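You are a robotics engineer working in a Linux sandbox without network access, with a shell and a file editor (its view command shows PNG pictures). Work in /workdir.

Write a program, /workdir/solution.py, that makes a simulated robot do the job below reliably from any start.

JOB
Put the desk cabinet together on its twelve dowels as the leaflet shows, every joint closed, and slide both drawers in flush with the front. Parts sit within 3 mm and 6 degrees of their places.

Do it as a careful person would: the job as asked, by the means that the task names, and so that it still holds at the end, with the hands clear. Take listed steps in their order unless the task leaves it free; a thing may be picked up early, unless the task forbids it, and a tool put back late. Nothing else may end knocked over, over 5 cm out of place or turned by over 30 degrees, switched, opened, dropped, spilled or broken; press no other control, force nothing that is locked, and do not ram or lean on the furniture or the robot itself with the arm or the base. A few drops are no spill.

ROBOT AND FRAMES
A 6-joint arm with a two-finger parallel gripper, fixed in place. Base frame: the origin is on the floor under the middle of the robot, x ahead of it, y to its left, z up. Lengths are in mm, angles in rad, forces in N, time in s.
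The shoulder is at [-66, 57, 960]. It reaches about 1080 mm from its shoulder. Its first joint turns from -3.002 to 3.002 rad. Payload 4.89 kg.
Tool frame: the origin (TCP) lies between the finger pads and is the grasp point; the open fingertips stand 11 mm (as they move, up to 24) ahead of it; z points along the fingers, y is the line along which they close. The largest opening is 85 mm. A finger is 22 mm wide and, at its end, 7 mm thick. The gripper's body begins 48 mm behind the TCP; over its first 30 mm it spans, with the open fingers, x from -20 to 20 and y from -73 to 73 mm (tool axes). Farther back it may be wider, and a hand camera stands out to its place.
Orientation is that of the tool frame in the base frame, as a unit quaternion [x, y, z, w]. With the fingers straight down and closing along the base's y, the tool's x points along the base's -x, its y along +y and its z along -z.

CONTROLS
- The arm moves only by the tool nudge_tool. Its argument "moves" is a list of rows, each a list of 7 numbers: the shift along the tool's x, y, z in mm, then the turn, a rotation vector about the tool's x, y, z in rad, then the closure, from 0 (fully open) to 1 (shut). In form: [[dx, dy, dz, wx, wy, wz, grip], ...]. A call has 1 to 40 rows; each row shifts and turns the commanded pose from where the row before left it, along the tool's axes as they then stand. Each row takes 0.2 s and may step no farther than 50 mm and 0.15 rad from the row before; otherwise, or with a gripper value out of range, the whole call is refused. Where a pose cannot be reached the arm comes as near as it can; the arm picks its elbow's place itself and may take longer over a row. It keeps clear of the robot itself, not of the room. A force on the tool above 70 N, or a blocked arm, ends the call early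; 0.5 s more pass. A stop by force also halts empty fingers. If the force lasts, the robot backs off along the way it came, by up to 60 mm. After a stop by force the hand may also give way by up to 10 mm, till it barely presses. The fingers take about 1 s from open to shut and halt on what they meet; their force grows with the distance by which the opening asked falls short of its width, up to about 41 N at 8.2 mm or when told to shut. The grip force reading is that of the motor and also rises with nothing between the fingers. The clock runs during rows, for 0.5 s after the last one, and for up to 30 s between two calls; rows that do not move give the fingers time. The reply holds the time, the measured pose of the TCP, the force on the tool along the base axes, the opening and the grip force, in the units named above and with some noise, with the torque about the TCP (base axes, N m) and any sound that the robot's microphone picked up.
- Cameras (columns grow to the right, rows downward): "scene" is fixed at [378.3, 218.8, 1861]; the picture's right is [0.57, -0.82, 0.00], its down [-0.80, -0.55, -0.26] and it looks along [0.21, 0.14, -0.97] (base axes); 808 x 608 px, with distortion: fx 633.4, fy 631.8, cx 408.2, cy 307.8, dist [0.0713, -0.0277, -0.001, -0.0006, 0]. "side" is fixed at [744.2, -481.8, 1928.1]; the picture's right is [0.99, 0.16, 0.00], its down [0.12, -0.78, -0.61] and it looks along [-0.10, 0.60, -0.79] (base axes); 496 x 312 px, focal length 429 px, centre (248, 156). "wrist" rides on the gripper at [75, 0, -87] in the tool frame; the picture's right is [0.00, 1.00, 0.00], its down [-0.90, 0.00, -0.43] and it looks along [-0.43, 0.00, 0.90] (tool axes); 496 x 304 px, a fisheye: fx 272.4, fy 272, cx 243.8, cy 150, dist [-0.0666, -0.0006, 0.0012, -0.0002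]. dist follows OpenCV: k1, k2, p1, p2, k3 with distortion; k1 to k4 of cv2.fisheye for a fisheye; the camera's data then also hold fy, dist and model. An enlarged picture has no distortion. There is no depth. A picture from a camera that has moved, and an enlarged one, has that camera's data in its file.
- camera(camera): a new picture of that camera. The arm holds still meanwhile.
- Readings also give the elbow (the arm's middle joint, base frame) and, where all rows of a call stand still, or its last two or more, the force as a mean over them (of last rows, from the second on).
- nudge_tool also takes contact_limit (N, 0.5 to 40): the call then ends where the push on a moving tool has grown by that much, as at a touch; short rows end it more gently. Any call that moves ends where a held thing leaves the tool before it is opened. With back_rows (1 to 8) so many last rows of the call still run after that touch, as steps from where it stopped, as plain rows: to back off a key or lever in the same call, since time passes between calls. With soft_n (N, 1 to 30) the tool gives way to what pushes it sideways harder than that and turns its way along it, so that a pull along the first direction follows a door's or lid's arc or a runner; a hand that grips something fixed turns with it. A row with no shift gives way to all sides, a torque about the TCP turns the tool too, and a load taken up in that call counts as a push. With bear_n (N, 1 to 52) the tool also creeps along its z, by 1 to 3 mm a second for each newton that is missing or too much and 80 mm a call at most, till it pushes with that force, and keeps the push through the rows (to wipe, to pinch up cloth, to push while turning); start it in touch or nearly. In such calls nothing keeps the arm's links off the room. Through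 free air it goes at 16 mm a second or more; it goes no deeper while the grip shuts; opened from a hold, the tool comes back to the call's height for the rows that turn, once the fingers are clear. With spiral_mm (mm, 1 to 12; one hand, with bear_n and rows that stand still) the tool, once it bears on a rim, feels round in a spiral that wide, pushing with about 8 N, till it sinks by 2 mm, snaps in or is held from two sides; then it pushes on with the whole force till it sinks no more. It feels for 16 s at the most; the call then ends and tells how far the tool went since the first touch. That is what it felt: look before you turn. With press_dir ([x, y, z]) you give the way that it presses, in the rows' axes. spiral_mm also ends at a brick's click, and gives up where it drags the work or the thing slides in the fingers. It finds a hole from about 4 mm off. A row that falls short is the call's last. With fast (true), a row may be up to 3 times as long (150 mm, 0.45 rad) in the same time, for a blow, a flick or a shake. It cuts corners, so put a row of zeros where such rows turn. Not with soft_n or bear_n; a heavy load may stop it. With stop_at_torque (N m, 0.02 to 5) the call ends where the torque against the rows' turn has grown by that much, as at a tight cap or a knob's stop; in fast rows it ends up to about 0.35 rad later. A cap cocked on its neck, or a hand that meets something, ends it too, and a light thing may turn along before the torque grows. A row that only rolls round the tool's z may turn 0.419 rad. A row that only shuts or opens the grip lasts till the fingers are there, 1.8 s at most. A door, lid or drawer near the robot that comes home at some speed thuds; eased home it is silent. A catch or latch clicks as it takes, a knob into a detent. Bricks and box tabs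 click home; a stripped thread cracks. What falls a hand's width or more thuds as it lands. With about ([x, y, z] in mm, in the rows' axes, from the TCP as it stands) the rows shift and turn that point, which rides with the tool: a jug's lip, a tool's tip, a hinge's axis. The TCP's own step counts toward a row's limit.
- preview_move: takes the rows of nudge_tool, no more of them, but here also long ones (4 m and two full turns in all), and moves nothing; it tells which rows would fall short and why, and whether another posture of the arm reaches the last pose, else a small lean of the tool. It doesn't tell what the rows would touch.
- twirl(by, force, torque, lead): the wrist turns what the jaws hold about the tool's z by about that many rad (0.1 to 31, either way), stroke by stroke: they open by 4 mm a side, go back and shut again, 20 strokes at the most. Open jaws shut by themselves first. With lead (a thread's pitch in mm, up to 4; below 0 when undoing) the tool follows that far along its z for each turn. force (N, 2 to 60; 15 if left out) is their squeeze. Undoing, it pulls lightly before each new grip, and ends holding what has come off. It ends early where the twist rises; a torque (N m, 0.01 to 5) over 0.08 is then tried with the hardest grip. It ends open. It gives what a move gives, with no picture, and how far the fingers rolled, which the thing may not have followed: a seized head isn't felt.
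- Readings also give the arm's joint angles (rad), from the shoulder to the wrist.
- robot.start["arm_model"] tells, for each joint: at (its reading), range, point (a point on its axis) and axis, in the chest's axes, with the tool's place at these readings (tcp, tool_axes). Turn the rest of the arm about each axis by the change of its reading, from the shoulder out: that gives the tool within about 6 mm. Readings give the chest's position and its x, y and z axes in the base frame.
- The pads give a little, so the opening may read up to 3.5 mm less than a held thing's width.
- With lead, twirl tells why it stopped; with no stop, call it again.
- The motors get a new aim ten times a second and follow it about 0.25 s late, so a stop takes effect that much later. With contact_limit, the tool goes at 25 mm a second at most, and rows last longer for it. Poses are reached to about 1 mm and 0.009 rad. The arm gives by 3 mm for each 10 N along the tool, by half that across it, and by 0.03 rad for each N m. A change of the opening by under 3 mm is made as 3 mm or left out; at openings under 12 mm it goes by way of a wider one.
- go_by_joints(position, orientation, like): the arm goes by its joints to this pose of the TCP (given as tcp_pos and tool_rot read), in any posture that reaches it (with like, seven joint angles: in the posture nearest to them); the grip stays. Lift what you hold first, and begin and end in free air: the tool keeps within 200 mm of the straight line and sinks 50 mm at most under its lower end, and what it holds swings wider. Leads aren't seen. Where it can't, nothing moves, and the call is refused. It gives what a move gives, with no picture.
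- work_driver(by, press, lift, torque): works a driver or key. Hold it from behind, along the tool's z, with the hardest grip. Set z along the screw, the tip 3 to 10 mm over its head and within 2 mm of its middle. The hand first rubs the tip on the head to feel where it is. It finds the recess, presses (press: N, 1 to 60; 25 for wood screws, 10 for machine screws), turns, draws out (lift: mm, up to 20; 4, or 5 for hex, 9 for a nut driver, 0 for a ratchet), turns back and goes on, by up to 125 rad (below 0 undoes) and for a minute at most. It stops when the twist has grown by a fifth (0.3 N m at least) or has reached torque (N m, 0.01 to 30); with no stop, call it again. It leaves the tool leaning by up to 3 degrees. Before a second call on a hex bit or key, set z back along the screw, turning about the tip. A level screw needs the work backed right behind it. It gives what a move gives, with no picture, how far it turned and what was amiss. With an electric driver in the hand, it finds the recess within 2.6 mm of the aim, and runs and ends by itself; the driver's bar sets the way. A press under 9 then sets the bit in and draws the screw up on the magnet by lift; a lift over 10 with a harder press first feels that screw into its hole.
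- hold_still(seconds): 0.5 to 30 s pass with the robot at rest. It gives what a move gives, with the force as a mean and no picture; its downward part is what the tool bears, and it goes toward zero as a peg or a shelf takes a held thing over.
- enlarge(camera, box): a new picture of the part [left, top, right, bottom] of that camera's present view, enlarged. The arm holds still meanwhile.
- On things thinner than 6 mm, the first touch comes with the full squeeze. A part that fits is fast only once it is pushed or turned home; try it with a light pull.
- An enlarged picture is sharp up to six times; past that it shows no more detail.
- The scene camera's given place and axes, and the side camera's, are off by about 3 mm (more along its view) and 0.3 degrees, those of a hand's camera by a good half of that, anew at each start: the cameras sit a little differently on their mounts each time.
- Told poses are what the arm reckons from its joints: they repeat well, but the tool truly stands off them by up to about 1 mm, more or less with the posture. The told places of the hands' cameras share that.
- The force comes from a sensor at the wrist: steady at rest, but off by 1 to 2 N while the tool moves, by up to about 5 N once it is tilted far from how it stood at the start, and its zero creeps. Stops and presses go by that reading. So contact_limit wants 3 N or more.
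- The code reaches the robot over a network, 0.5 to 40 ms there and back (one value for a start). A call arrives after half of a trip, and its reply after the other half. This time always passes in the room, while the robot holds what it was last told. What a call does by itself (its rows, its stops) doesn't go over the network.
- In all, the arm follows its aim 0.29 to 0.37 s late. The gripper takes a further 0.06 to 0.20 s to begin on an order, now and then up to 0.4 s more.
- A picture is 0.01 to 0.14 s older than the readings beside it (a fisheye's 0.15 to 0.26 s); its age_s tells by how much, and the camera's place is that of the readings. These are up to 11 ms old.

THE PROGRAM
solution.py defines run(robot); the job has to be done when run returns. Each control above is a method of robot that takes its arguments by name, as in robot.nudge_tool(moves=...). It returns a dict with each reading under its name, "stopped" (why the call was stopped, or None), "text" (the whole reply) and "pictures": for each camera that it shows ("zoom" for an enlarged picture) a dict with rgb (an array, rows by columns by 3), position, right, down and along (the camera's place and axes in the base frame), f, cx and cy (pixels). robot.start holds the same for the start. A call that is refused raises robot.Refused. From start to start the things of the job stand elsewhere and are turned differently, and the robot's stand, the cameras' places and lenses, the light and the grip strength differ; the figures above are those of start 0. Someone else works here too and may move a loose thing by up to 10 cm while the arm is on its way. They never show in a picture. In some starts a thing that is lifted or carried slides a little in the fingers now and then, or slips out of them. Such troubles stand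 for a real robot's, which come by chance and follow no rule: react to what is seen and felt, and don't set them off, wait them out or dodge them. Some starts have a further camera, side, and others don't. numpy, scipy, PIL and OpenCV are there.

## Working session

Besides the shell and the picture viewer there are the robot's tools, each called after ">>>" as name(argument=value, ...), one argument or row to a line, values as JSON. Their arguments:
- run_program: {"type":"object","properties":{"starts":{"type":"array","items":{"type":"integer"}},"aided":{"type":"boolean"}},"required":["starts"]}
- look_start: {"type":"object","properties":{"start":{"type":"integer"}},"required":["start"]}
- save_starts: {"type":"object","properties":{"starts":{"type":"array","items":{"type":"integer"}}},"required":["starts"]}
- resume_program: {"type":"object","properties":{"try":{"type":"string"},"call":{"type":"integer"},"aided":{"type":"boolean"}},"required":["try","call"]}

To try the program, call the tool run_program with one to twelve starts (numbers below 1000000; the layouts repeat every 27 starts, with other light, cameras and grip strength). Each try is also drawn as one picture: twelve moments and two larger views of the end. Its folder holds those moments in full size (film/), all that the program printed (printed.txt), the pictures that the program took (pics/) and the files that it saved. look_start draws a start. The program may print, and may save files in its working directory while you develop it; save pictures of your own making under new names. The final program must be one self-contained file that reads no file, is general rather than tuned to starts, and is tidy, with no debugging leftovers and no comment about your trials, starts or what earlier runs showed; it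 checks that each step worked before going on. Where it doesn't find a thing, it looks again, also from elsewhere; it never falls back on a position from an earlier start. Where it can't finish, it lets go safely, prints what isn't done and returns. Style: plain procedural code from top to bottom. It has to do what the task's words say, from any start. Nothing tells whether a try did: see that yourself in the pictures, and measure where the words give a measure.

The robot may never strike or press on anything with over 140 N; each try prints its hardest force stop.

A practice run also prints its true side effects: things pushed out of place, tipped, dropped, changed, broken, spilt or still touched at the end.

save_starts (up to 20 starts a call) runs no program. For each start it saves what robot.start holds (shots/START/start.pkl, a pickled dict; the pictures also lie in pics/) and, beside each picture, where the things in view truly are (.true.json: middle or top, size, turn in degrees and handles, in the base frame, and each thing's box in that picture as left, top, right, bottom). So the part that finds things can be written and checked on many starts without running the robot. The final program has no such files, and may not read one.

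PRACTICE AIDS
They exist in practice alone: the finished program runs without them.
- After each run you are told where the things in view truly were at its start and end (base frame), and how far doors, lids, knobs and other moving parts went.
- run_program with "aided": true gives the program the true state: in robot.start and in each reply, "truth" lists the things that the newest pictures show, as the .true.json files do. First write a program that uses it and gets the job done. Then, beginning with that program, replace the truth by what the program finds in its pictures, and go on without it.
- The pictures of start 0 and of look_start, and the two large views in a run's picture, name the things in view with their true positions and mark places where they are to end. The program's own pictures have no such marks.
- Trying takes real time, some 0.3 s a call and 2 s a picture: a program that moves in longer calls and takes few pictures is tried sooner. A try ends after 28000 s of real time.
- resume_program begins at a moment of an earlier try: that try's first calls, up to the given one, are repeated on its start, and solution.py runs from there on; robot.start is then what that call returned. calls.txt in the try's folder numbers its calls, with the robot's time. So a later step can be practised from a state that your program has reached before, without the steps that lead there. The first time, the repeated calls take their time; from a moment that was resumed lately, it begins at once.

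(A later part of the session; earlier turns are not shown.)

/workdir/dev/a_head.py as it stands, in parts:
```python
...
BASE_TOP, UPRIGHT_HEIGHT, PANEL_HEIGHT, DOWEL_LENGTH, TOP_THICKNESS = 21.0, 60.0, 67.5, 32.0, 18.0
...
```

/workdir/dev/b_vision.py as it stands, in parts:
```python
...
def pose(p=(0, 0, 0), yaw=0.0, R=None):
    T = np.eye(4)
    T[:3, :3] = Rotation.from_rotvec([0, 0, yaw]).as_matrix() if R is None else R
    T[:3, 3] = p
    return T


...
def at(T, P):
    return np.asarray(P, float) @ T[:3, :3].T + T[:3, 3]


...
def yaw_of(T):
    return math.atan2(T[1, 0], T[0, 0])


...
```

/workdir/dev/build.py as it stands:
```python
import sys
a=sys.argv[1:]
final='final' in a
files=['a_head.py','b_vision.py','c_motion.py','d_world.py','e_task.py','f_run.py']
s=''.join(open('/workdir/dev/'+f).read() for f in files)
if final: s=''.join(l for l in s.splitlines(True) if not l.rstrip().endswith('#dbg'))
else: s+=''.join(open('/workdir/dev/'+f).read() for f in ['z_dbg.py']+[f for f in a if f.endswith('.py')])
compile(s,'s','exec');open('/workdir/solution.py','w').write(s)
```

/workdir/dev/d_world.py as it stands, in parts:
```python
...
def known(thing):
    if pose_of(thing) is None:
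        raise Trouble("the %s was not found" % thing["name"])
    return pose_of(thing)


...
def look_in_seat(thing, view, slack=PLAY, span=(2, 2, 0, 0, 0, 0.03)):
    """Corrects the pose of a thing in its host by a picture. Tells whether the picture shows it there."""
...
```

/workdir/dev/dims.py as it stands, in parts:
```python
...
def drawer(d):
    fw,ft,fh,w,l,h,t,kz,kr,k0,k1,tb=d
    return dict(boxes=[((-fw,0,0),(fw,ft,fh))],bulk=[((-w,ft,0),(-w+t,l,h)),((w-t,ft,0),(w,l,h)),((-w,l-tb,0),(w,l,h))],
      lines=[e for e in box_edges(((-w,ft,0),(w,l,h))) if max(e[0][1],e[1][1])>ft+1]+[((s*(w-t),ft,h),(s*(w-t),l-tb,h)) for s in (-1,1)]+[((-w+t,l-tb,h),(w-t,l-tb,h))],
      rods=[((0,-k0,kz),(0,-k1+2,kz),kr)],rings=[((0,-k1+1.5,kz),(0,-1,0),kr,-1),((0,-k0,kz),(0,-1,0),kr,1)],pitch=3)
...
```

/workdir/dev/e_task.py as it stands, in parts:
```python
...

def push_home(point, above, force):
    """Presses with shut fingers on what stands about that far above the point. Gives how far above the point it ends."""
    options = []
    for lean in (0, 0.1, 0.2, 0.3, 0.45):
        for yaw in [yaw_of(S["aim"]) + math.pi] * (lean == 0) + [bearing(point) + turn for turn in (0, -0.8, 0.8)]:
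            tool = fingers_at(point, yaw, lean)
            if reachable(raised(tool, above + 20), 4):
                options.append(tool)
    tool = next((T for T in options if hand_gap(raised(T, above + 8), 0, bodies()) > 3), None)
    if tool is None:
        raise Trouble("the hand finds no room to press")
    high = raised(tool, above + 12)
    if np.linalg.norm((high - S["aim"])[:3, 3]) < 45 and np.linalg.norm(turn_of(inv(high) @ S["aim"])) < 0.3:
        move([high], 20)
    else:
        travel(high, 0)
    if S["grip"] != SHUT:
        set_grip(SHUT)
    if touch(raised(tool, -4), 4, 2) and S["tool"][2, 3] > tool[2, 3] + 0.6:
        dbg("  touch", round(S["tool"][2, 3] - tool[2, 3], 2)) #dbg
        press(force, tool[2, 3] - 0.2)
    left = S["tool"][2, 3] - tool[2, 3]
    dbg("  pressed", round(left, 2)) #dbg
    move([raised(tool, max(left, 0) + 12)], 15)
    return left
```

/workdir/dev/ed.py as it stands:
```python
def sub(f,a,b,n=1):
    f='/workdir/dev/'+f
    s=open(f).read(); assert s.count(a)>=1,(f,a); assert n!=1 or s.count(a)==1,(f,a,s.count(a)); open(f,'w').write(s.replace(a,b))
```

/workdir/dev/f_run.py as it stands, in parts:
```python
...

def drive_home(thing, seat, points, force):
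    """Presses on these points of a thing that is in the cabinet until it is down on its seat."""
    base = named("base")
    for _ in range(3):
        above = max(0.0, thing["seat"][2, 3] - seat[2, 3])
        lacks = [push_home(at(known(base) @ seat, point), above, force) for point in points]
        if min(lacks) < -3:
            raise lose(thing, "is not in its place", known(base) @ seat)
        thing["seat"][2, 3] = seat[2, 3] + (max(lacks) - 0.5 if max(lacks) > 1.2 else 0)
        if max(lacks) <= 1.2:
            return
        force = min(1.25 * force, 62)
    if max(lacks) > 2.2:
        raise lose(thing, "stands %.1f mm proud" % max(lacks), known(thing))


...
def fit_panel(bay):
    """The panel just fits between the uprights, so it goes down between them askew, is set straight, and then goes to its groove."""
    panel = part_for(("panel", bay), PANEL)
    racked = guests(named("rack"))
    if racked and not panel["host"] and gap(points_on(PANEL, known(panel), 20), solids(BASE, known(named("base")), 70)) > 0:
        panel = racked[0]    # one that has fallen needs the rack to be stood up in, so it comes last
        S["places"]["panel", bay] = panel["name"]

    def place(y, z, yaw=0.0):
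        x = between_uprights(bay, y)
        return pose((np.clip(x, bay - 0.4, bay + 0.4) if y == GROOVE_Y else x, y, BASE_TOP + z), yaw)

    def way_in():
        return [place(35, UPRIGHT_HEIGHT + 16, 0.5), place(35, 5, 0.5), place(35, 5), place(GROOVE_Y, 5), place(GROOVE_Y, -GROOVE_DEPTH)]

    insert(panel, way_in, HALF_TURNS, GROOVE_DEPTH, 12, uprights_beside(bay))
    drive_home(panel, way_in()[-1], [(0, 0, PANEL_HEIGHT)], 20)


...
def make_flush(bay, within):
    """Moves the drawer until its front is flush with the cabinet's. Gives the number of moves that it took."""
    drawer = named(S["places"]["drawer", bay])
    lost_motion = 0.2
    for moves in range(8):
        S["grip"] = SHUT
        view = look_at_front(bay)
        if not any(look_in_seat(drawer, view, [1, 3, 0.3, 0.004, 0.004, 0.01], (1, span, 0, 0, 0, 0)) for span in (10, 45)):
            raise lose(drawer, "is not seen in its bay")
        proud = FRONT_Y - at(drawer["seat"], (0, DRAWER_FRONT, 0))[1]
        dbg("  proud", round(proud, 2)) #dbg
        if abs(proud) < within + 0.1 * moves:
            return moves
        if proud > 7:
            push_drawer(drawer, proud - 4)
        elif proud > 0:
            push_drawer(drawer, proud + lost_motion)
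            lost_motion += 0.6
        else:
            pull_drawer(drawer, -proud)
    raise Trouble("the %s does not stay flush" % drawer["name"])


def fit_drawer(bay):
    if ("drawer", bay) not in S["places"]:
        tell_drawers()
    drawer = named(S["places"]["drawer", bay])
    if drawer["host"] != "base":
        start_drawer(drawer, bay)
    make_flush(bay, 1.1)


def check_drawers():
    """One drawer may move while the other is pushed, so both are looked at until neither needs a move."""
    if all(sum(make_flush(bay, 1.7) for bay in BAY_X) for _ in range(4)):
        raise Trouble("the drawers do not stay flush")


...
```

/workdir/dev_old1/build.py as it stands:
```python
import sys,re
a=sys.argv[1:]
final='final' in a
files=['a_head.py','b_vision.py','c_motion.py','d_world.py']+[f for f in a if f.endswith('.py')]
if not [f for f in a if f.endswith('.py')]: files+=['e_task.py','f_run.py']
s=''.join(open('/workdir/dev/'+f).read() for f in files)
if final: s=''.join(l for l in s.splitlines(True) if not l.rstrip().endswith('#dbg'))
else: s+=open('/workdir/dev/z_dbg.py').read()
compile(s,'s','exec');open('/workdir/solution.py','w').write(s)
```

View /workdir/pics/a.png

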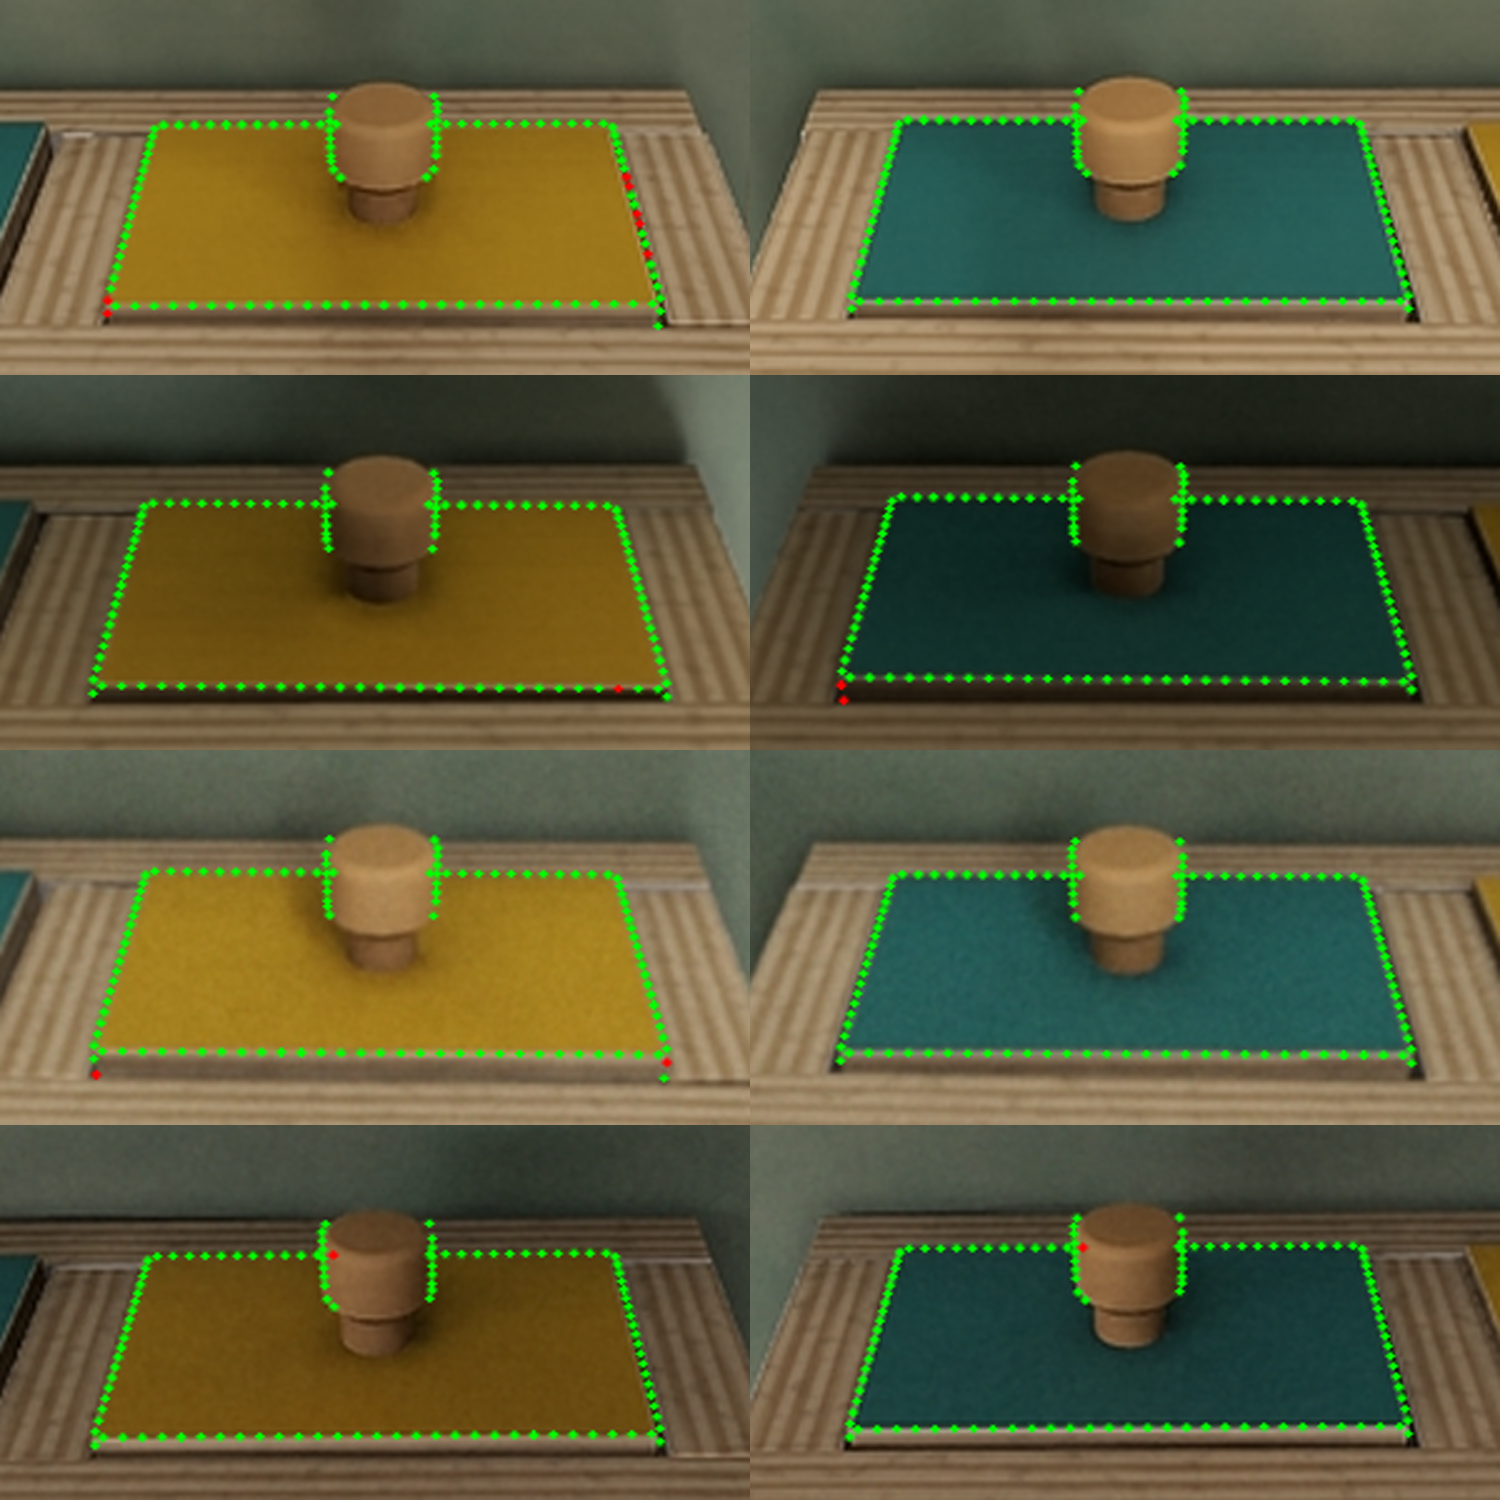

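```bash
cd /workdir; grep -h "TRUE thin" runs/*/printed.txt | cut -c1-120; echo; grep -h -A6 "pick back panel" runs/034*/log.txt | head -5; for s in 27 28 29 31 35 37 38 40; do echo == $s; awk '/=== step 12/,/=== step 14/' runs/034_start$s/log.txt | grep -E "lowered|touch|pressed|!!!!" | tr '\n' ' '; echo; done
```

```text
[1120] TRUE thin back panel (-54 57 46 y0 t4)
[1178] TRUE thin back panel (-53 55 46 y-0 t0)
[1290] TRUE thin back panel (-54 53 46 y-1 t4) (498 13 34 y0 t0)
[1283] TRUE thin back panel (-53 57 46 y-0 t4) (54 58 46 y-0 t4)
[4085] TRUE thin back panel (217 -169 50 y85 t90) (237 -115 40 y-5 t6)
[2875] TRUE thin back panel (-54 55 46 y-0 t0) (251 -45 7 y-79 t90)

[368] pick back panel 2 lean 0 room 7.9 [ 0.   0.  68.9]  
[376]   look rack [-0.4 -1.2 -0.3] -7 0.9
[376]   look rack [-0.4 -1.2 -0.3] -7 0.89
[376]   seat back panel 2 [-0. -0. -0.] [ 0.6 -0.9 -0.8] 0.97
[380]   gripped 4.1 [1.2 0.6 0.4]
== 27
[406]   lowered 7.7 [ 0.2 -0.2] [422]   pressed -0.06 [464]   lowered 0.2 [-0.   0.1] [471]   pressed -0.06 
== 28
[395]   lowered 0.3 [ 0.1 -0.6] [403]   pressed -0.33 [438]   lowered 0.3 [ 0.2 -0. ] [446]   pressed -0.33 
== 29
[478]   lowered 0.1 [-0.  -0.3] [484]   pressed -0.2 [518]   lowered -0.4 [0.  0.1] [525]   pressed -0.2 
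== 31
[394]   lowered 7.3 [0.2 0.1] [408]   pressed -0.01 [454]   lowered 8.2 [-0.4  0.1] [468]   pressed -0.21 
== 35
[412]   lowered 7.5 [-0.2  0.2] [425]   pressed 0.23 [467]   lowered 8.7 [0.4 0.2] [477]      mv {'bear_n': 10, 'spiral_mm': 3, 'press_dir': [-0.004663114841061155, -0.0006285742138873434, 0.9999889300659471]} p [635.5 339.7 821.5] F [-0.4  1.1 -0.1] M [-0.12, -0.14, -0.01] w 3.9 the tool went since the first touch: [-0.5, 1.4, -9.2] / stopped in row 4: it sank and bears again, or is held from two sides; the commanded pose is now the measured one [478]   lowered -0.3 [-0.1  0. ] [484]   pressed 0.43 
== 37
[384]   lowered 0.2 [-0.1 -0. ] [392]   pressed 0.31 [426]   lowered -0.3 [0.1 0.1] [432]   pressed 0.21 
== 38
[365]   lowered -0.1 [-0.2 -0.3] [372]   pressed -0.06 [414]   lowered 7.1 [-0.2 -0. ] [428]   pressed 0.04 
== 40
[481] !!!! back panel: the back panel 2 slipped in the fingers [538] !!!! back panel: the back panel 1 slipped in the fingers [670]   lowered -0.3 [-0.1 -0.4] [726]   lowered 8.4 [0.  0.8] [744]   pressed 0.58 [778]   lowered -0.1 [0.2 0.6] [785]   touch 0.88 [788]   pressed -5.22 [789] !!!! back panel: the back panel 2 is not in its place [860]   lowered -0.2 [-0.2  0.4] [867]   touch 0.68 [872]   pressed 0.68 
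```

```bash
cd /workdir/dev; python3 - <<'E'
from ed import sub
sub('f_run.py','''        if not any(look_in_seat(drawer, view, [1, 3, 0.3, 0.004, 0.004, 0.01], (1, span, 0, 0, 0, 0)) for span in (10, 45)):''',
'''        drawer["seat"] = pose(np.r_[drawer["seat"][:2, 3], BASE_TOP], yaw_of(drawer["seat"]))    # it lies level on the base
        if not any(look_in_seat(drawer, view, [1, 3, 0, 0, 0, 0.01], (1, span, 0, 0, 0, 0)) for span in (10, 45)):''')
sub('f_run.py','make_flush(bay, 1.1)','make_flush(bay, 0.8)')
sub('f_run.py','make_flush(bay, 1.7)','make_flush(bay, 1.4)')
sub('f_run.py','def drive_home(thing, seat, points, force):','def drive_home(thing, seat, points, force, within=0.6):')
sub('f_run.py','push_home(at(known(base) @ seat, point), above, force) for','push_home(at(known(base) @ seat, point), above, force, within) for')
sub('f_run.py','[(0, 0, PANEL_HEIGHT)], 20)','[(0, 0, PANEL_HEIGHT)], 20, within=1.2)')
sub('e_task.py','''def push_home(point, above, force):
    """Presses with shut fingers on what stands about that far above the point. Gives how far above the point it ends."""''',
'''def push_home(point, above, force, within):
    """Feels with shut fingers for what stands about that far above the point, and presses on it unless it is within so much of it.

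    Gives how far above the point it ends."""''')
sub('e_task.py','> tool[2, 3] + 0.6:','> tool[2, 3] + within:')
E
cd ..; python3 dev/build.py
```

```text
(no output)
```

>>> run_program(
  starts=[54,56,57,59,60,63,64,65,67,85],
)

```text
start 54: the program ran to its end; ended at 878 s after 493 calls; force stops 0; side effects: none; picture: runs/038_start54/film.png
truly, at the start (base frame, mm): cabinet base middle [684.0, 550.0, 750.0], turned 41.0 degrees; beech dowel middle [372.0, 603.0, 762.0], turned -57.0 degrees; beech dowel middle [394.0, 570.0, 762.0], turned -57.0 degrees; beech dowel middle [416.0, 536.0, 762.0], turned -57.0 degrees; beech dowel middle [438.0, 503.0, 762.0], turned -57.0 degrees; beech dowel middle [405.0, 625.0, 762.0], turned -57.0 degrees; beech dowel middle [427.0, 592.0, 762.0], turned -57.0 degrees; beech dowel middle [449.0, 558.0, 762.0], turned -57.0 degrees; beech dowel middle [471.0, 525.0, 762.0], turned -57.0 degrees; beech dowel middle [439.0, 647.0, 762.0], turned -57.0 degrees; beech dowel middle [461.0, 614.0, 762.0], turned -57.0 degrees; beech dowel middle [483.0, 580.0, 762.0], turned -57.0 degrees; beech dowel middle [505.0, 547.0, 762.0], turned -57.0 degrees; cabinet upright middle [775.0, 267.0, 770.0], turned -30.0 degrees; cabinet upright middle [579.0, 408.0, 770.0], turned 61.0 degrees; cabinet upright middle [1025.0, 124.0, 770.0], turned 132.0 degrees
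truly, at the end (base frame, mm): cabinet base middle [641.0, 506.0, 750.0], turned 55.0 degrees; cabinet upright middle [579.0, 417.0, 791.0], turned -125.0 degrees; cabinet upright middle [639.0, 505.0, 791.0], turned 55.0 degrees; cabinet upright middle [702.0, 594.0, 791.0], turned 55.0 degrees; thin back panel middle [563.0, 493.0, 786.0], turned 55.0 degrees; yellow drawer middle [624.0, 450.0, 790.0], turned 55.0 degrees; thin back panel middle [626.0, 581.0, 786.0], turned 56.0 degrees; teal drawer middle [687.0, 539.0, 790.0], turned 55.0 degrees; cabinet top middle [640.0, 505.0, 843.0], turned -125.0 degrees
[878] The cabinet is together and both drawers are in.

start 56: the program ran to its end; ended at 1098 s after 657 calls; force stops 0; side effects: none; picture: runs/038_start56/film.png
truly, at the start (base frame, mm): cabinet base middle [704.0, 285.0, 750.0], turned 23.0 degrees; beech dowel middle [442.0, 408.0, 762.0], turned -50.0 degrees; beech dowel middle [468.0, 377.0, 762.0], turned -50.0 degrees; beech dowel middle [494.0, 346.0, 762.0], turned -50.0 degrees; beech dowel middle [520.0, 316.0, 762.0], turned -50.0 degrees; beech dowel middle [473.0, 433.0, 762.0], turned -50.0 degrees; beech dowel middle [499.0, 403.0, 762.0], turned -50.0 degrees; beech dowel middle [525.0, 372.0, 762.0], turned -50.0 degrees; beech dowel middle [550.0, 341.0, 762.0], turned -50.0 degrees; beech dowel middle [504.0, 459.0, 762.0], turned -50.0 degrees; beech dowel middle [529.0, 428.0, 762.0], turned -50.0 degrees; beech dowel middle [555.0, 398.0, 762.0], turned -50.0 degrees; beech dowel middle [581.0, 367.0, 762.0], turned -50.0 degrees; cabinet upright middle [756.0, 110.0, 770.0], turned 160.0 degrees; cabinet upright middle [851.0, 30.0,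 770.0], turned 154.0 degrees; cabinet upright middle [1077.0, -98.0, 770.0], turned -45.0 degrees
truly, at the end (base frame, mm): cabinet base middle [702.0, 284.0, 750.0], turned 23.0 degrees; cabinet upright middle [702.0, 284.0, 791.0], turned -158.0 degrees; cabinet upright middle [603.0, 242.0, 791.0], turned -157.0 degrees; cabinet upright middle [802.0, 326.0, 791.0], turned 23.0 degrees; thin back panel middle [630.0, 316.0, 786.0], turned 23.0 degrees; yellow drawer middle [659.0, 246.0, 790.0], turned 23.0 degrees; thin back panel middle [731.0, 356.0, 786.0], turned 23.0 degrees; teal drawer middle [759.0, 287.0, 790.0], turned 23.0 degrees; cabinet top middle [702.0, 284.0, 843.0], turned -157.0 degrees
[1098] The cabinet is together and both drawers are in.

start 57: the program ran to its end; ended at 1101 s after 624 calls; force stops 0; side effects: none; picture: runs/038_start57/film.png
truly, at the start (base frame, mm): cabinet base middle [690.0, 381.0, 750.0], turned 36.0 degrees; beech dowel middle [369.0, 531.0, 762.0], turned -24.0 degrees; beech dowel middle [405.0, 515.0, 762.0], turned -24.0 degrees; beech dowel middle [442.0, 499.0, 762.0], turned -24.0 degrees; beech dowel middle [479.0, 483.0, 762.0], turned -24.0 degrees; beech dowel middle [385.0, 568.0, 762.0], turned -24.0 degrees; beech dowel middle [421.0, 552.0, 762.0], turned -24.0 degrees; beech dowel middle [458.0, 536.0, 762.0], turned -24.0 degrees; beech dowel middle [495.0, 520.0, 762.0], turned -24.0 degrees; beech dowel middle [401.0, 605.0, 762.0], turned -24.0 degrees; beech dowel middle [437.0, 589.0, 762.0], turned -24.0 degrees; beech dowel middle [474.0, 573.0, 762.0], turned -24.0 degrees; beech dowel middle [511.0, 557.0, 762.0], turned -24.0 degrees; cabinet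 upright middle [805.0, 263.0, 770.0], turned -54.0 degrees; cabinet upright middle [847.0, 166.0, 770.0], turned -63.0 degrees; cabinet upright middle [870.0, 26.0, 770.0], turned -122.0 degrees
truly, at the end (base frame, mm): cabinet base middle [689.0, 379.0, 750.0], turned 37.0 degrees; cabinet upright middle [689.0, 379.0, 791.0], turned -144.0 degrees; cabinet upright middle [603.0, 314.0, 791.0], turned -143.0 degrees; cabinet upright middle [776.0, 443.0, 791.0], turned -144.0 degrees; thin back panel middle [612.0, 393.0, 786.0], turned 37.0 degrees; yellow drawer middle [657.0, 332.0, 790.0], turned 37.0 degrees; thin back panel middle [699.0, 457.0, 786.0], turned 37.0 degrees; teal drawer middle [744.0, 397.0, 790.0], turned 36.0 degrees; cabinet top middle [689.0, 379.0, 843.0], turned -144.0 degrees
[1100] The cabinet is together and both drawers are in.

start 59: the program ran to its end; ended at 1004 s after 565 calls; force stops 0; side effects: none; picture: runs/038_start59/film.png
truly, at the start (base frame, mm): cabinet base middle [744.0, 427.0, 750.0], turned 135.0 degrees; beech dowel middle [413.0, 524.0, 762.0], turned -47.0 degrees; beech dowel middle [440.0, 495.0, 762.0], turned -47.0 degrees; beech dowel middle [467.0, 466.0, 762.0], turned -47.0 degrees; beech dowel middle [494.0, 436.0, 762.0], turned -47.0 degrees; beech dowel middle [442.0, 552.0, 762.0], turned -47.0 degrees; beech dowel middle [470.0, 522.0, 762.0], turned -47.0 degrees; beech dowel middle [497.0, 493.0, 762.0], turned -47.0 degrees; beech dowel middle [524.0, 463.0, 762.0], turned -47.0 degrees; beech dowel middle [472.0, 579.0, 762.0], turned -47.0 degrees; beech dowel middle [499.0, 549.0, 762.0], turned -47.0 degrees; beech dowel middle [526.0, 520.0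, 762.0], turned -47.0 degrees; beech dowel middle [553.0, 490.0, 762.0], turned -47.0 degrees; cabinet upright middle [931.0, -66.0, 770.0], turned -126.0 degrees; cabinet upright middle [834.0, 236.0, 770.0], turned 126.0 degrees; cabinet upright middle [831.0, 132.0, 770.0], turned -40.0 degrees
truly, at the end (base frame, mm): cabinet base middle [656.0, 323.0, 750.0], turned 136.0 degrees; cabinet upright middle [579.0, 399.0, 791.0], turned -44.0 degrees; cabinet upright middle [734.0, 248.0, 791.0], turned 136.0 degrees; cabinet upright middle [656.0, 323.0, 791.0], turned -45.0 degrees; thin back panel middle [655.0, 244.0, 786.0], turned -44.0 degrees; yellow drawer middle [708.0, 298.0, 790.0], turned 136.0 degrees; thin back panel middle [577.0, 320.0, 786.0], turned -44.0 degrees; teal drawer middle [630.0, 374.0, 790.0], turned 135.0 degrees; cabinet top middle [656.0, 323.0, 843.0], turned 136.0 degrees
[1004] The cabinet is together and both drawers are in.

start 60: the program ran to its end; ended at 1115 s after 608 calls; force stops 0; side effects: none; picture: runs/038_start60/film.png
truly, at the start (base frame, mm): cabinet base middle [758.0, 505.0, 750.0], turned 130.0 degrees; beech dowel middle [453.0, 454.0, 762.0], turned -35.0 degrees; beech dowel middle [486.0, 431.0, 762.0], turned -35.0 degrees; beech dowel middle [519.0, 409.0, 762.0], turned -35.0 degrees; beech dowel middle [552.0, 386.0, 762.0], turned -35.0 degrees; beech dowel middle [476.0, 487.0, 762.0], turned -35.0 degrees; beech dowel middle [509.0, 464.0, 762.0], turned -35.0 degrees; beech dowel middle [542.0, 442.0, 762.0], turned -35.0 degrees; beech dowel middle [574.0, 419.0, 762.0], turned -35.0 degrees; beech dowel middle [499.0, 520.0, 762.0], turned -35.0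 degrees; beech dowel middle [531.0, 497.0, 762.0], turned -35.0 degrees; beech dowel middle [564.0, 474.0, 762.0], turned -35.0 degrees; beech dowel middle [597.0, 452.0, 762.0], turned -35.0 degrees; cabinet upright middle [685.0, 351.0, 770.0], turned -124.0 degrees; cabinet upright middle [677.0, 234.0, 770.0], turned 27.0 degrees; cabinet upright middle [819.0, 219.0, 770.0], turned -162.0 degrees
truly, at the end (base frame, mm): cabinet base middle [697.0, 373.0, 750.0], turned 55.0 degrees; cabinet upright middle [635.0, 284.0, 791.0], turned -125.0 degrees; cabinet upright middle [697.0, 373.0, 791.0], turned 54.0 degrees; cabinet upright middle [760.0, 461.0, 791.0], turned -125.0 degrees; thin back panel middle [620.0, 361.0, 786.0], turned 55.0 degrees; yellow drawer middle [681.0, 318.0, 790.0], turned 54.0 degrees; thin back panel middle [685.0, 447.0, 786.0], turned 55.0 degrees; teal drawer middle [743.0, 406.0, 790.0], turned 55.0 degrees; cabinet top middle [697.0, 373.0, 843.0], turned 55.0 degrees
[1115] The cabinet is together and both drawers are in.

start 63: the program ran to its end; ended at 2213 s after 981 calls; force stops 0; side effects: none; picture: runs/038_start63/film.png
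truly, at the start (base frame, mm): cabinet base middle [648.0, 381.0, 750.0], turned 107.0 degrees; beech dowel middle [440.0, 621.0, 762.0], turned -39.0 degrees; beech dowel middle [471.0, 596.0, 762.0], turned -39.0 degrees; beech dowel middle [502.0, 571.0, 762.0], turned -39.0 degrees; beech dowel middle [533.0, 546.0, 762.0], turned -39.0 degrees; beech dowel middle [465.0, 653.0, 762.0], turned -39.0 degrees; beech dowel middle [496.0, 628.0, 762.0], turned -39.0 degrees; beech dowel middle [527.0, 603.0, 762.0], turned -39.0 degrees; beech dowel middle [558.0, 577.0, 762.0], turned -39.0 degrees; beech dowel middle [490.0, 684.0, 762.0], turned -39.0 degrees; beech dowel middle [521.0, 659.0, 762.0], turned -39.0 degrees; beech dowel middle [552.0, 634.0, 762.0], turned -39.0 degrees; beech dowel middle [584.0, 609.0, 762.0], turned -39.0 degrees; cabinet upright middle [753.0, 246.0, 770.0], turned -52.0 degrees; cabinet upright middle [769.0, 195.0, 770.0], turned -48.0 degrees; cabinet upright middle [904.0, 456.0, 770.0], turned 101.0 degrees
truly, at the end (base frame, mm): cabinet base middle [635.0, 367.0, 750.0], turned 119.0 degrees; beech dowel middle [548.0, 443.0, 817.0], turned -61.0 degrees; cabinet upright middle [686.0, 271.0, 791.0], turned -61.0 degrees; cabinet upright middle [635.0, 366.0, 791.0], turned -61.0 degrees; cabinet upright middle [583.0, 461.0, 791.0], turned 118.0 degrees; thin back panel middle [613.0, 293.0, 786.0], turned -61.0 degrees; yellow drawer middle [921.0, 287.0, 769.0], turned -55.0 degrees; thin back panel middle [561.0, 388.0, 786.0], turned 118.0 degrees; teal drawer middle [1023.0, 150.0, 769.0], turned 36.0 degrees; cabinet top middle [636.0, 365.0, 849.0], turned -61.0 degrees
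[943] top: the top stands 7.3 mm proud
[1133] top: the base was not found
[1312] top: the base was not found
[1491] top: the base was not found
[1667] top: the base was not found
[1847] top: the base was not found
[2030] top: the base was not found
[2213] Not done: top, drawer, drawer, put the rack back, check the drawers, clear the hand

start 64: the program ran to its end; ended at 924 s after 508 calls; force stops 0; side effects: none; picture: runs/038_start64/film.png
truly, at the start (base frame, mm): cabinet base middle [664.0, 486.0, 750.0], turned 156.0 degrees; beech dowel middle [308.0, 567.0, 762.0], turned -42.0 degrees; beech dowel middle [337.0, 541.0, 762.0], turned -42.0 degrees; beech dowel middle [367.0, 514.0, 762.0], turned -42.0 degrees; beech dowel middle [397.0, 487.0, 762.0], turned -42.0 degrees; beech dowel middle [335.0, 597.0, 762.0], turned -42.0 degrees; beech dowel middle [364.0, 570.0, 762.0], turned -42.0 degrees; beech dowel middle [394.0, 543.0, 762.0], turned -42.0 degrees; beech dowel middle [424.0, 517.0, 762.0], turned -42.0 degrees; beech dowel middle [361.0, 627.0, 762.0], turned -42.0 degrees; beech dowel middle [391.0, 600.0, 762.0], turned -42.0 degrees; beech dowel middle [421.0, 573.0, 762.0], turned -42.0 degrees; beech dowel middle [450.0, 546.0, 762.0], turned -42.0 degrees; cabinet upright middle [854.0, -10.0, 770.0], turned 44.0 degrees; cabinet upright middle [756.0, 121.0, 770.0], turned -15.0 degrees; cabinet upright middle [523.0, 356.0, 770.0], turned -114.0 degrees
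truly, at the end (base frame, mm): cabinet base middle [622.0, 428.0, 750.0], turned 177.0 degrees; cabinet upright middle [514.0, 434.0, 791.0], turned 177.0 degrees; cabinet upright middle [729.0, 421.0, 791.0], turned -3.0 degrees; cabinet upright middle [622.0, 427.0, 791.0], turned -4.0 degrees; thin back panel middle [673.0, 372.0, 786.0], turned -3.0 degrees; yellow drawer middle [677.0, 443.0, 790.0], turned 177.0 degrees; thin back panel middle [564.0, 376.0, 786.0], turned -3.0 degrees; teal drawer middle [568.0, 449.0, 790.0], turned 176.0 degrees; cabinet top middle [622.0, 427.0, 843.0], turned 177.0 degrees; dowel block middle [379.0, 557.0, 749.0], turned -42.0 degrees
[924] The cabinet is together and both drawers are in.

start 65: the program ran to its end; ended at 969 s after 543 calls; force stops 1, the hardest at 169 N; side effects: none; picture: runs/038_start65/film.png
truly, at the start (base frame, mm): cabinet base middle [641.0, 354.0, 750.0], turned 64.0 degrees; beech dowel middle [316.0, 454.0, 762.0], turned -31.0 degrees; beech dowel middle [351.0, 434.0, 762.0], turned -31.0 degrees; beech dowel middle [385.0, 414.0, 762.0], turned -31.0 degrees; beech dowel middle [419.0, 393.0, 762.0], turned -31.0 degrees; beech dowel middle [336.0, 489.0, 762.0], turned -31.0 degrees; beech dowel middle [371.0, 468.0, 762.0], turned -31.0 degrees; beech dowel middle [405.0, 448.0, 762.0], turned -31.0 degrees; beech dowel middle [440.0, 428.0, 762.0], turned -31.0 degrees; beech dowel middle [357.0, 523.0, 762.0], turned -31.0 degrees; beech dowel middle [391.0, 503.0, 762.0], turned -31.0 degrees; beech dowel middle [426.0, 482.0, 762.0], turned -31.0 degrees; beech dowel middle [460.0, 462.0, 762.0], turned -31.0 degrees; cabinet upright middle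 [704.0, 145.0, 770.0], turned 3.0 degrees; cabinet upright middle [761.0, 51.0, 770.0], turned -45.0 degrees; cabinet upright middle [837.0, -81.0, 770.0], turned 74.0 degrees
truly, at the end (base frame, mm): cabinet base middle [641.0, 354.0, 750.0], turned 64.0 degrees; cabinet upright middle [640.0, 354.0, 791.0], turned -117.0 degrees; cabinet upright middle [593.0, 257.0, 791.0], turned -115.0 degrees; cabinet upright middle [687.0, 452.0, 791.0], turned 64.0 degrees; thin back panel middle [567.0, 329.0, 786.0], turned 64.0 degrees; yellow drawer middle [634.0, 297.0, 790.0], turned 64.0 degrees; thin back panel middle [613.0, 428.0, 786.0], turned 64.0 degrees; teal drawer middle [681.0, 394.0, 790.0], turned 64.0 degrees; cabinet top middle [640.0, 354.0, 843.0], turned -116.0 degrees; dowel block middle [388.0, 458.0, 749.0], turned -31.0 degrees
[262] middle upright: the upright 1 slipped in the fingers
[969] The cabinet is together and both drawers are in.

start 67: the program ran to its end; ended at 1110 s after 659 calls; force stops 0; side effects: none; picture: runs/038_start67/film.png
truly, at the start (base frame, mm): cabinet base middle [783.0, 276.0, 750.0], turned -49.0 degrees; beech dowel middle [437.0, 346.0, 762.0], turned -38.0 degrees; beech dowel middle [468.0, 321.0, 762.0], turned -38.0 degrees; beech dowel middle [499.0, 296.0, 762.0], turned -38.0 degrees; beech dowel middle [531.0, 271.0, 762.0], turned -38.0 degrees; beech dowel middle [461.0, 377.0, 762.0], turned -38.0 degrees; beech dowel middle [493.0, 352.0, 762.0], turned -38.0 degrees; beech dowel middle [524.0, 327.0, 762.0], turned -38.0 degrees; beech dowel middle [555.0, 303.0, 762.0], turned -38.0 degrees; beech dowel middle [486.0, 408.0, 762.0], turned -38.0 degrees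; beech dowel middle [517.0, 384.0, 762.0], turned -38.0 degrees; beech dowel middle [549.0, 359.0, 762.0], turned -38.0 degrees; beech dowel middle [580.0, 334.0, 762.0], turned -38.0 degrees; cabinet upright middle [683.0, 138.0, 770.0], turned -112.0 degrees; cabinet upright middle [773.0, 60.0, 770.0], turned -46.0 degrees; cabinet upright middle [949.0, -22.0, 770.0], turned -60.0 degrees
truly, at the end (base frame, mm): cabinet base middle [781.0, 275.0, 750.0], turned -49.0 degrees; cabinet upright middle [781.0, 275.0, 791.0], turned -49.0 degrees; cabinet upright middle [711.0, 356.0, 791.0], turned -49.0 degrees; cabinet upright middle [852.0, 193.0, 791.0], turned -49.0 degrees; thin back panel middle [789.0, 353.0, 786.0], turned -49.0 degrees; yellow drawer middle [732.0, 303.0, 790.0], turned -49.0 degrees; thin back panel middle [857.0, 268.0, 786.0], turned 131.0 degrees; teal drawer middle [802.0, 222.0, 790.0], turned -49.0 degrees; cabinet top middle [782.0, 275.0, 843.0], turned 131.0 degrees
[1110] The cabinet is together and both drawers are in.

start 85: the program ran to its end; ended at 1055 s after 570 calls; force stops 0; side effects: none; picture: runs/038_start85/film.png
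truly, at the start (base frame, mm): cabinet base middle [687.0, 461.0, 750.0], turned -63.0 degrees; beech dowel middle [278.0, 587.0, 762.0], turned -53.0 degrees; beech dowel middle [302.0, 555.0, 762.0], turned -53.0 degrees; beech dowel middle [326.0, 523.0, 762.0], turned -53.0 degrees; beech dowel middle [350.0, 491.0, 762.0], turned -53.0 degrees; beech dowel middle [310.0, 611.0, 762.0], turned -53.0 degrees; beech dowel middle [334.0, 579.0, 762.0], turned -53.0 degrees; beech dowel middle [358.0, 547.0, 762.0], turned -53.0 degrees; beech dowel middle [382.0, 515.0, 762.0], turned -53.0 degrees; beech dowel middle [343.0, 635.0, 762.0], turned -53.0 degrees; beech dowel middle [366.0, 603.0, 762.0], turned -53.0 degrees; beech dowel middle [390.0, 570.0, 762.0], turned -53.0 degrees; beech dowel middle [414.0, 538.0, 762.0], turned -53.0 degrees; cabinet upright middle [700.0, 112.0, 770.0], turned 65.0 degrees; cabinet upright middle [992.0, 179.0, 770.0], turned -133.0 degrees; cabinet upright middle [669.0, 279.0, 770.0], turned 54.0 degrees
truly, at the end (base frame, mm): cabinet base middle [687.0, 460.0, 750.0], turned -62.0 degrees; cabinet upright middle [687.0, 460.0, 791.0], turned 117.0 degrees; cabinet upright middle [737.0, 364.0, 791.0], turned -62.0 degrees; cabinet upright middle [637.0, 555.0, 791.0], turned 118.0 degrees; yellow drawer middle [646.0, 499.0, 790.0], turned -62.0 degrees; thin back panel middle [759.0, 436.0, 786.0], turned 118.0 degrees; teal drawer middle [696.0, 403.0, 790.0], turned -62.0 degrees; cabinet top middle [687.0, 459.0, 843.0], turned 118.0 degrees; dowel block middle [346.0, 563.0, 749.0], turned -53.0 degrees
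[1055] The cabinet is together and both drawers are in.
```

```bash
cd /workdir
grep -n -B22 -A22 "slipped" runs/038_start65/log.txt | cut -c1-330; grep -n "passed its limit" runs/038_start65/log.txt | cut -c1-400
```

```text
87-[211]   pressed 0.05
88-[212] === step 6 lower dowel (108.0, 40.0, False) real 185 cpu 15
89-[212] pick dowel 7 lean 0 room 5.6 [ 0.  0. 41.]  
90-[219]   look dowel block [-0.2  0.   0.4] 0 0.78
91-[219]   look dowel block [-0.2  0.   0.4] 0 0.78
92-[219]   look dowel block [-0.2  0.   0.4] 0 0.78
93-[219]   seat dowel 7 [-0.  -0.3  0.1] [ 0.9  0.2 -0. ] 0.69
94-[224]   gripped 9.9 [-0.3 -0.1  0.4]
95-[229]   in hand dowel 7 [ 0.  -0.3  0.6] [-1.1 -4.7  0. ] 0.9
96-[229]   look base [-0.   0.4  0.1] -2 0.78
97-[229]   look base [-0.   0.4  0.1] -2 0.78
98-[229]   look base [-0.   0.4  0.1] -2 0.78
99-[233]   lowered 7.0 [0.2 0.4]
100-[235]        press 4.4 [0.3 0.2 0.1]
101-[237]        press 1.0 [ 0.3 -0.1  0. ]
102-[239]        press -1.8 [0.  0.2 0.2]
103-[247]   pressed -0.05
104-[248] === step 7 middle upright (0,) real 213 cpu 16
105-[248] pick upright 1 lean 0 room 8.0 [ 0.   0.  58.9]  
106-[255]   look upright 1 [-0.2 -0.6 -0.1] 0 0.94
107-[259]   gripped 17.9 [-0.3 -0.4  0.2]
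108-[262]      mv {} p [702.  159.7 892.5] F [ 0.1 -0.8  0. ] M [0.13, 0.01, 0.01] w 0.0 stopped in row 4: the held thing left the tool; the commanded pose is now the measured one
109:[262] !!!! middle upright: the upright 1 slipped in the fingers
110-[274]   check leaflet [-1.   0.3 -2. ] 0.99
111-[274]   check top [-0.  -0.1 -1.8] 0.9
112-[274]   check base [-0.5  0.4 -1.3] 0.9
113-[274]   check drawer 1 [-1.1  0.5 -1.4] 0.97
114-[274]   check drawer 2 [-1.4  1.7 -1. ] 0.94
115-[274]   check dowel block [-0.  -0.3 -0.5] 0.84
116-[274]   check rack [ 0.2 -0.  -0.5] 0.88
117-[274]   check upright 2 [ 0.5 -0.6 -0.7] 0.87
118-[274]   check upright 3 [ 0.1 -0.  -1.1] 0.88
119-[276]     guess upright 1 [742.8 139.3 745.6] [  0.3 100.   -2. ] 0.81 0.81 95
120-[276]     guess upright 1 [742.8 139.3 745.6] [  0.3 100.   -2. ] 0.81 0.81 95
121-[276]     guess upright 1 [742.6 139.3 746.6] [  0.  100.   -2.3] 0.81 0.81 94
122-[292]     inspected upright 1 [742.3 139.1 749.1] [ -0.3 100.   -0.3] 0.79 0.79 [212, 212, 212, 212, 212, 212, 212, 212]
123-[292]     level [742.3 139.1 749.1] 0.79 0.79 212 0.3
124-[300]   check leaflet [-1.   0.3 -2.1] 0.99
125-[300]   check top [-0.  -0.3 -1.5] 0.91
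126-[300]   check base [-0.5  0.4 -1.3] 0.9
127-[300]   check drawer 1 [-1.3  0.5 -1.2] 0.97
128-[300]   check drawer 2 [-1.4  1.7 -0.8] 0.94
129-[300]   check dowel block [-0.  -0.2 -0.8] 0.84
130-[300]   check rack [ 0.1  0.  -0.3] 0.88
131-[300]   check upright 1 [ 1.1  0.6 -2.4] 0.83
183:[471]      mv {'contact_limit': 4} p [568.4 328.5 844.2] F [-0.3 -0.6 -0.3] M [0.1, -0.06, 0.0] w 5.8 stops so far: 1, the hardest at 169 N / stopped in row 8: the force on the tool passed its limit at 169 N (the readings are from after the stop); the commanded pose is now the measured one
```

```bash
cd /workdir; awk '/=== step 20/,0' runs/038_start63/log.txt | head -190 | cut -c1-260
```

```text
[810] === step 20 top () real 1145 cpu 25
[810] pick top lean 40 room 8.4 [-14.    0.   46.7]  
[818]   look top [ 0.3 -0.  -0.3] -1 0.87
[818]   look top [ 0.3 -0.  -0.3] -1 0.87
[822]   gripped 44.0 [-0.4 -0.7 -0.9]
[832]   in hand top [-0.4 -0.5  0. ] [-0.8 -4.1  3.1] 0.84
[832]   in hand top [-0.4 -0.5  0. ] [-0.8 -4.2  3.1] 0.84
[832]   in hand top [-0.4 -0.5  0. ] [-0.8 -4.2  3.1] 0.84
[832]   look base [ 0.1 -0.9 -0.1] 3 0.84
[832]   look base [ 0.  -1.  -0.1] 3 0.84
[838]   lowered 11.1 [-0.   0.7]
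[840]        press 9.25 [-0.1  0.1  2.8]
[841]        press 6.45 [1.1 0.3 3.1]
[843]        press 5.75 [-0.7 -0.6 11. ]
[844]        press 5.75 [ 0.5 -0.3 10.8]
[847]        press 5.65 [-1.2 -1.2 10.3]
[849]        press 5.55 [-1.9  1.6 21.8]
[850]   in hand top [ 0.1 -0.1  0.3] [ -3.7 -42.1  -1.5] 0.88
[862]   touch 1.28
[864]        press 1.18 [-1.7 -0.9 21.5]
[866]        press 0.98 [-1.7 -0.7 39.9]
[867]   pressed 1.18
[874]   touch 10.28
[876]        press 7.78 [ 0.5  3.4 16.1]
[878]        press 6.88 [ 0.1  2.5 36.7]
[879]        press 6.78 [-0.8  1.9 39.6]
[880]   pressed 7.18
[888]   touch 1.18
[890]        press 1.18 [-0.6 -0.9 21.2]
[892]        press 1.08 [-0.6  0.5 40.8]
[894]        press 0.98 [-0.9 -0.3 51.2]
[895]   pressed 1.08
[903]   touch 10.58
[905]        press 7.68 [ 3.3  3.1 12.9]
[906]        press 6.88 [ 0.3  2.6 33.7]
[908]        press 6.58 [-1.3  3.4 50. ]
[909]        press 6.58 [-1.3  3.4 50. ]
[911]   pressed 7.18
[919]   touch 1.28
[921]        press 1.28 [-1.3 -0.8 21.8]
[923]        press 1.08 [-3.  -1.1 44.5]
[925]        press 0.88 [-2.5 -0.9 59.8]
[926]   pressed 1.28
[934]   touch 9.28
[936]        press 7.48 [ 2.1  2.7 16.1]
[938]        press 6.88 [-1.   2.3 38.7]
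[940]        press 6.48 [-0.8  2.2 59.5]
[941]        press 6.48 [-0.2  3.4 61.3]
[942]   pressed 7.28
[943] !!!! top: the top stands 7.3 mm proud
[954]   check leaflet [-0.1 -1.2 -0.6] 0.99
[954]   check base [ 1.6 -1.3 11.9] 0.25
[954]   check base [ 2.1 -3.9 -0.7] 0.17
[954]   check drawer 1 [ 0.4 -1.1  0.2] 0.97
[954]   check drawer 2 [ 0.2 -1.   2.1] 0.92
[954]   check dowel block [-2.9  0.1 -2.4] 0.83
[954]   check rack [ 2.2 -1.5  0.7] 0.97
[966]     inspected top [636.9 365.3 848.1] [ 5.  -1.1 99.9] 0.87 0.87 [494, 494, 494, 494, 494]
[966]     level [637.4 364.7 761.2] 0.31 0.31 -39 92.8
[1133] !!!! top: the base was not found
[1148]   check leaflet [-0.  -1.3 -0.6] 0.99
[1148]   check top [ 0.3 -0.7  2.5] 0.87
[1148]   check drawer 1 [ 0.4 -1.1  0.1] 0.97
[1148]   check drawer 2 [ 0.2 -1.   1.9] 0.92
[1148]   check dowel block [-1.  -1.2  0.6] 0.82
[1148]   check rack [ 2.2 -1.6  0.6] 0.97
[1312] !!!! top: the base was not found
[1327]   check leaflet [-0.  -1.2 -0.6] 0.99
[1327]   check top [ 0.3 -0.7  2.6] 0.88
[1327]   check drawer 1 [ 0.4 -1.1  0.1] 0.97
[1327]   check drawer 2 [ 0.2 -1.   2. ] 0.92
[1327]   check dowel block [-1.1 -1.4  1. ] 0.82
[1327]   check rack [ 2.2 -1.6  0.7] 0.97
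[1491] !!!! top: the base was not found
[1505]   check leaflet [-0.  -1.3 -0.6] 0.99
[1505]   check top [ 0.3 -0.7  2.6] 0.88
[1505]   check drawer 1 [ 0.4 -1.1  0.2] 0.97
[1505]   check drawer 2 [ 0.2 -1.   1.9] 0.92
[1505]   check dowel block [-1.  -1.2  0.5] 0.82
[1505]   check rack [ 2.2 -1.6  0.7] 0.97
[1667] !!!! top: the base was not found
[1681]   check leaflet [-0.1 -1.3 -0.5] 0.99
[1681]   check top [ 0.3 -0.7  2.7] 0.89
[1681]   check drawer 1 [ 0.4 -1.1  0.2] 0.97
[1681]   check drawer 2 [ 0.2 -1.   2.1] 0.92
[1681]   check dowel block [-1.1 -1.3  0.7] 0.83
[1681]   check rack [ 2.2 -1.5  0.7] 0.97
[1847] !!!! top: the base was not found
[1861]   check leaflet [-0.  -1.2 -0.6] 0.99
[1861]   check top [ 0.3 -0.7  2.7] 0.88
[1861]   check drawer 1 [ 0.4 -1.1  0.2] 0.97
[1861]   check drawer 2 [ 0.2 -1.   2.1] 0.92
[1861]   check dowel block [-2.9 -0.  -2.4] 0.83
[1861]   check rack [ 2.2 -1.6  0.6] 0.97
[2030] !!!! top: the base was not found
[2044]   check leaflet [-0.  -1.3 -0.6] 0.99
[2044]   check top [ 0.3 -0.7  2.6] 0.88
[2044]   check drawer 1 [ 0.4 -1.1  0.2] 0.97
[2044]   check drawer 2 [ 0.2 -1.   1.9] 0.92
[2044]   check dowel block [-1.  -1.2  0.5] 0.83
[2044]   check rack [ 2.2 -1.5  0.6] 0.97
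[2213] !!!! Not done: top, drawer, drawer, put the rack back, check the drawers, clear the hand
```

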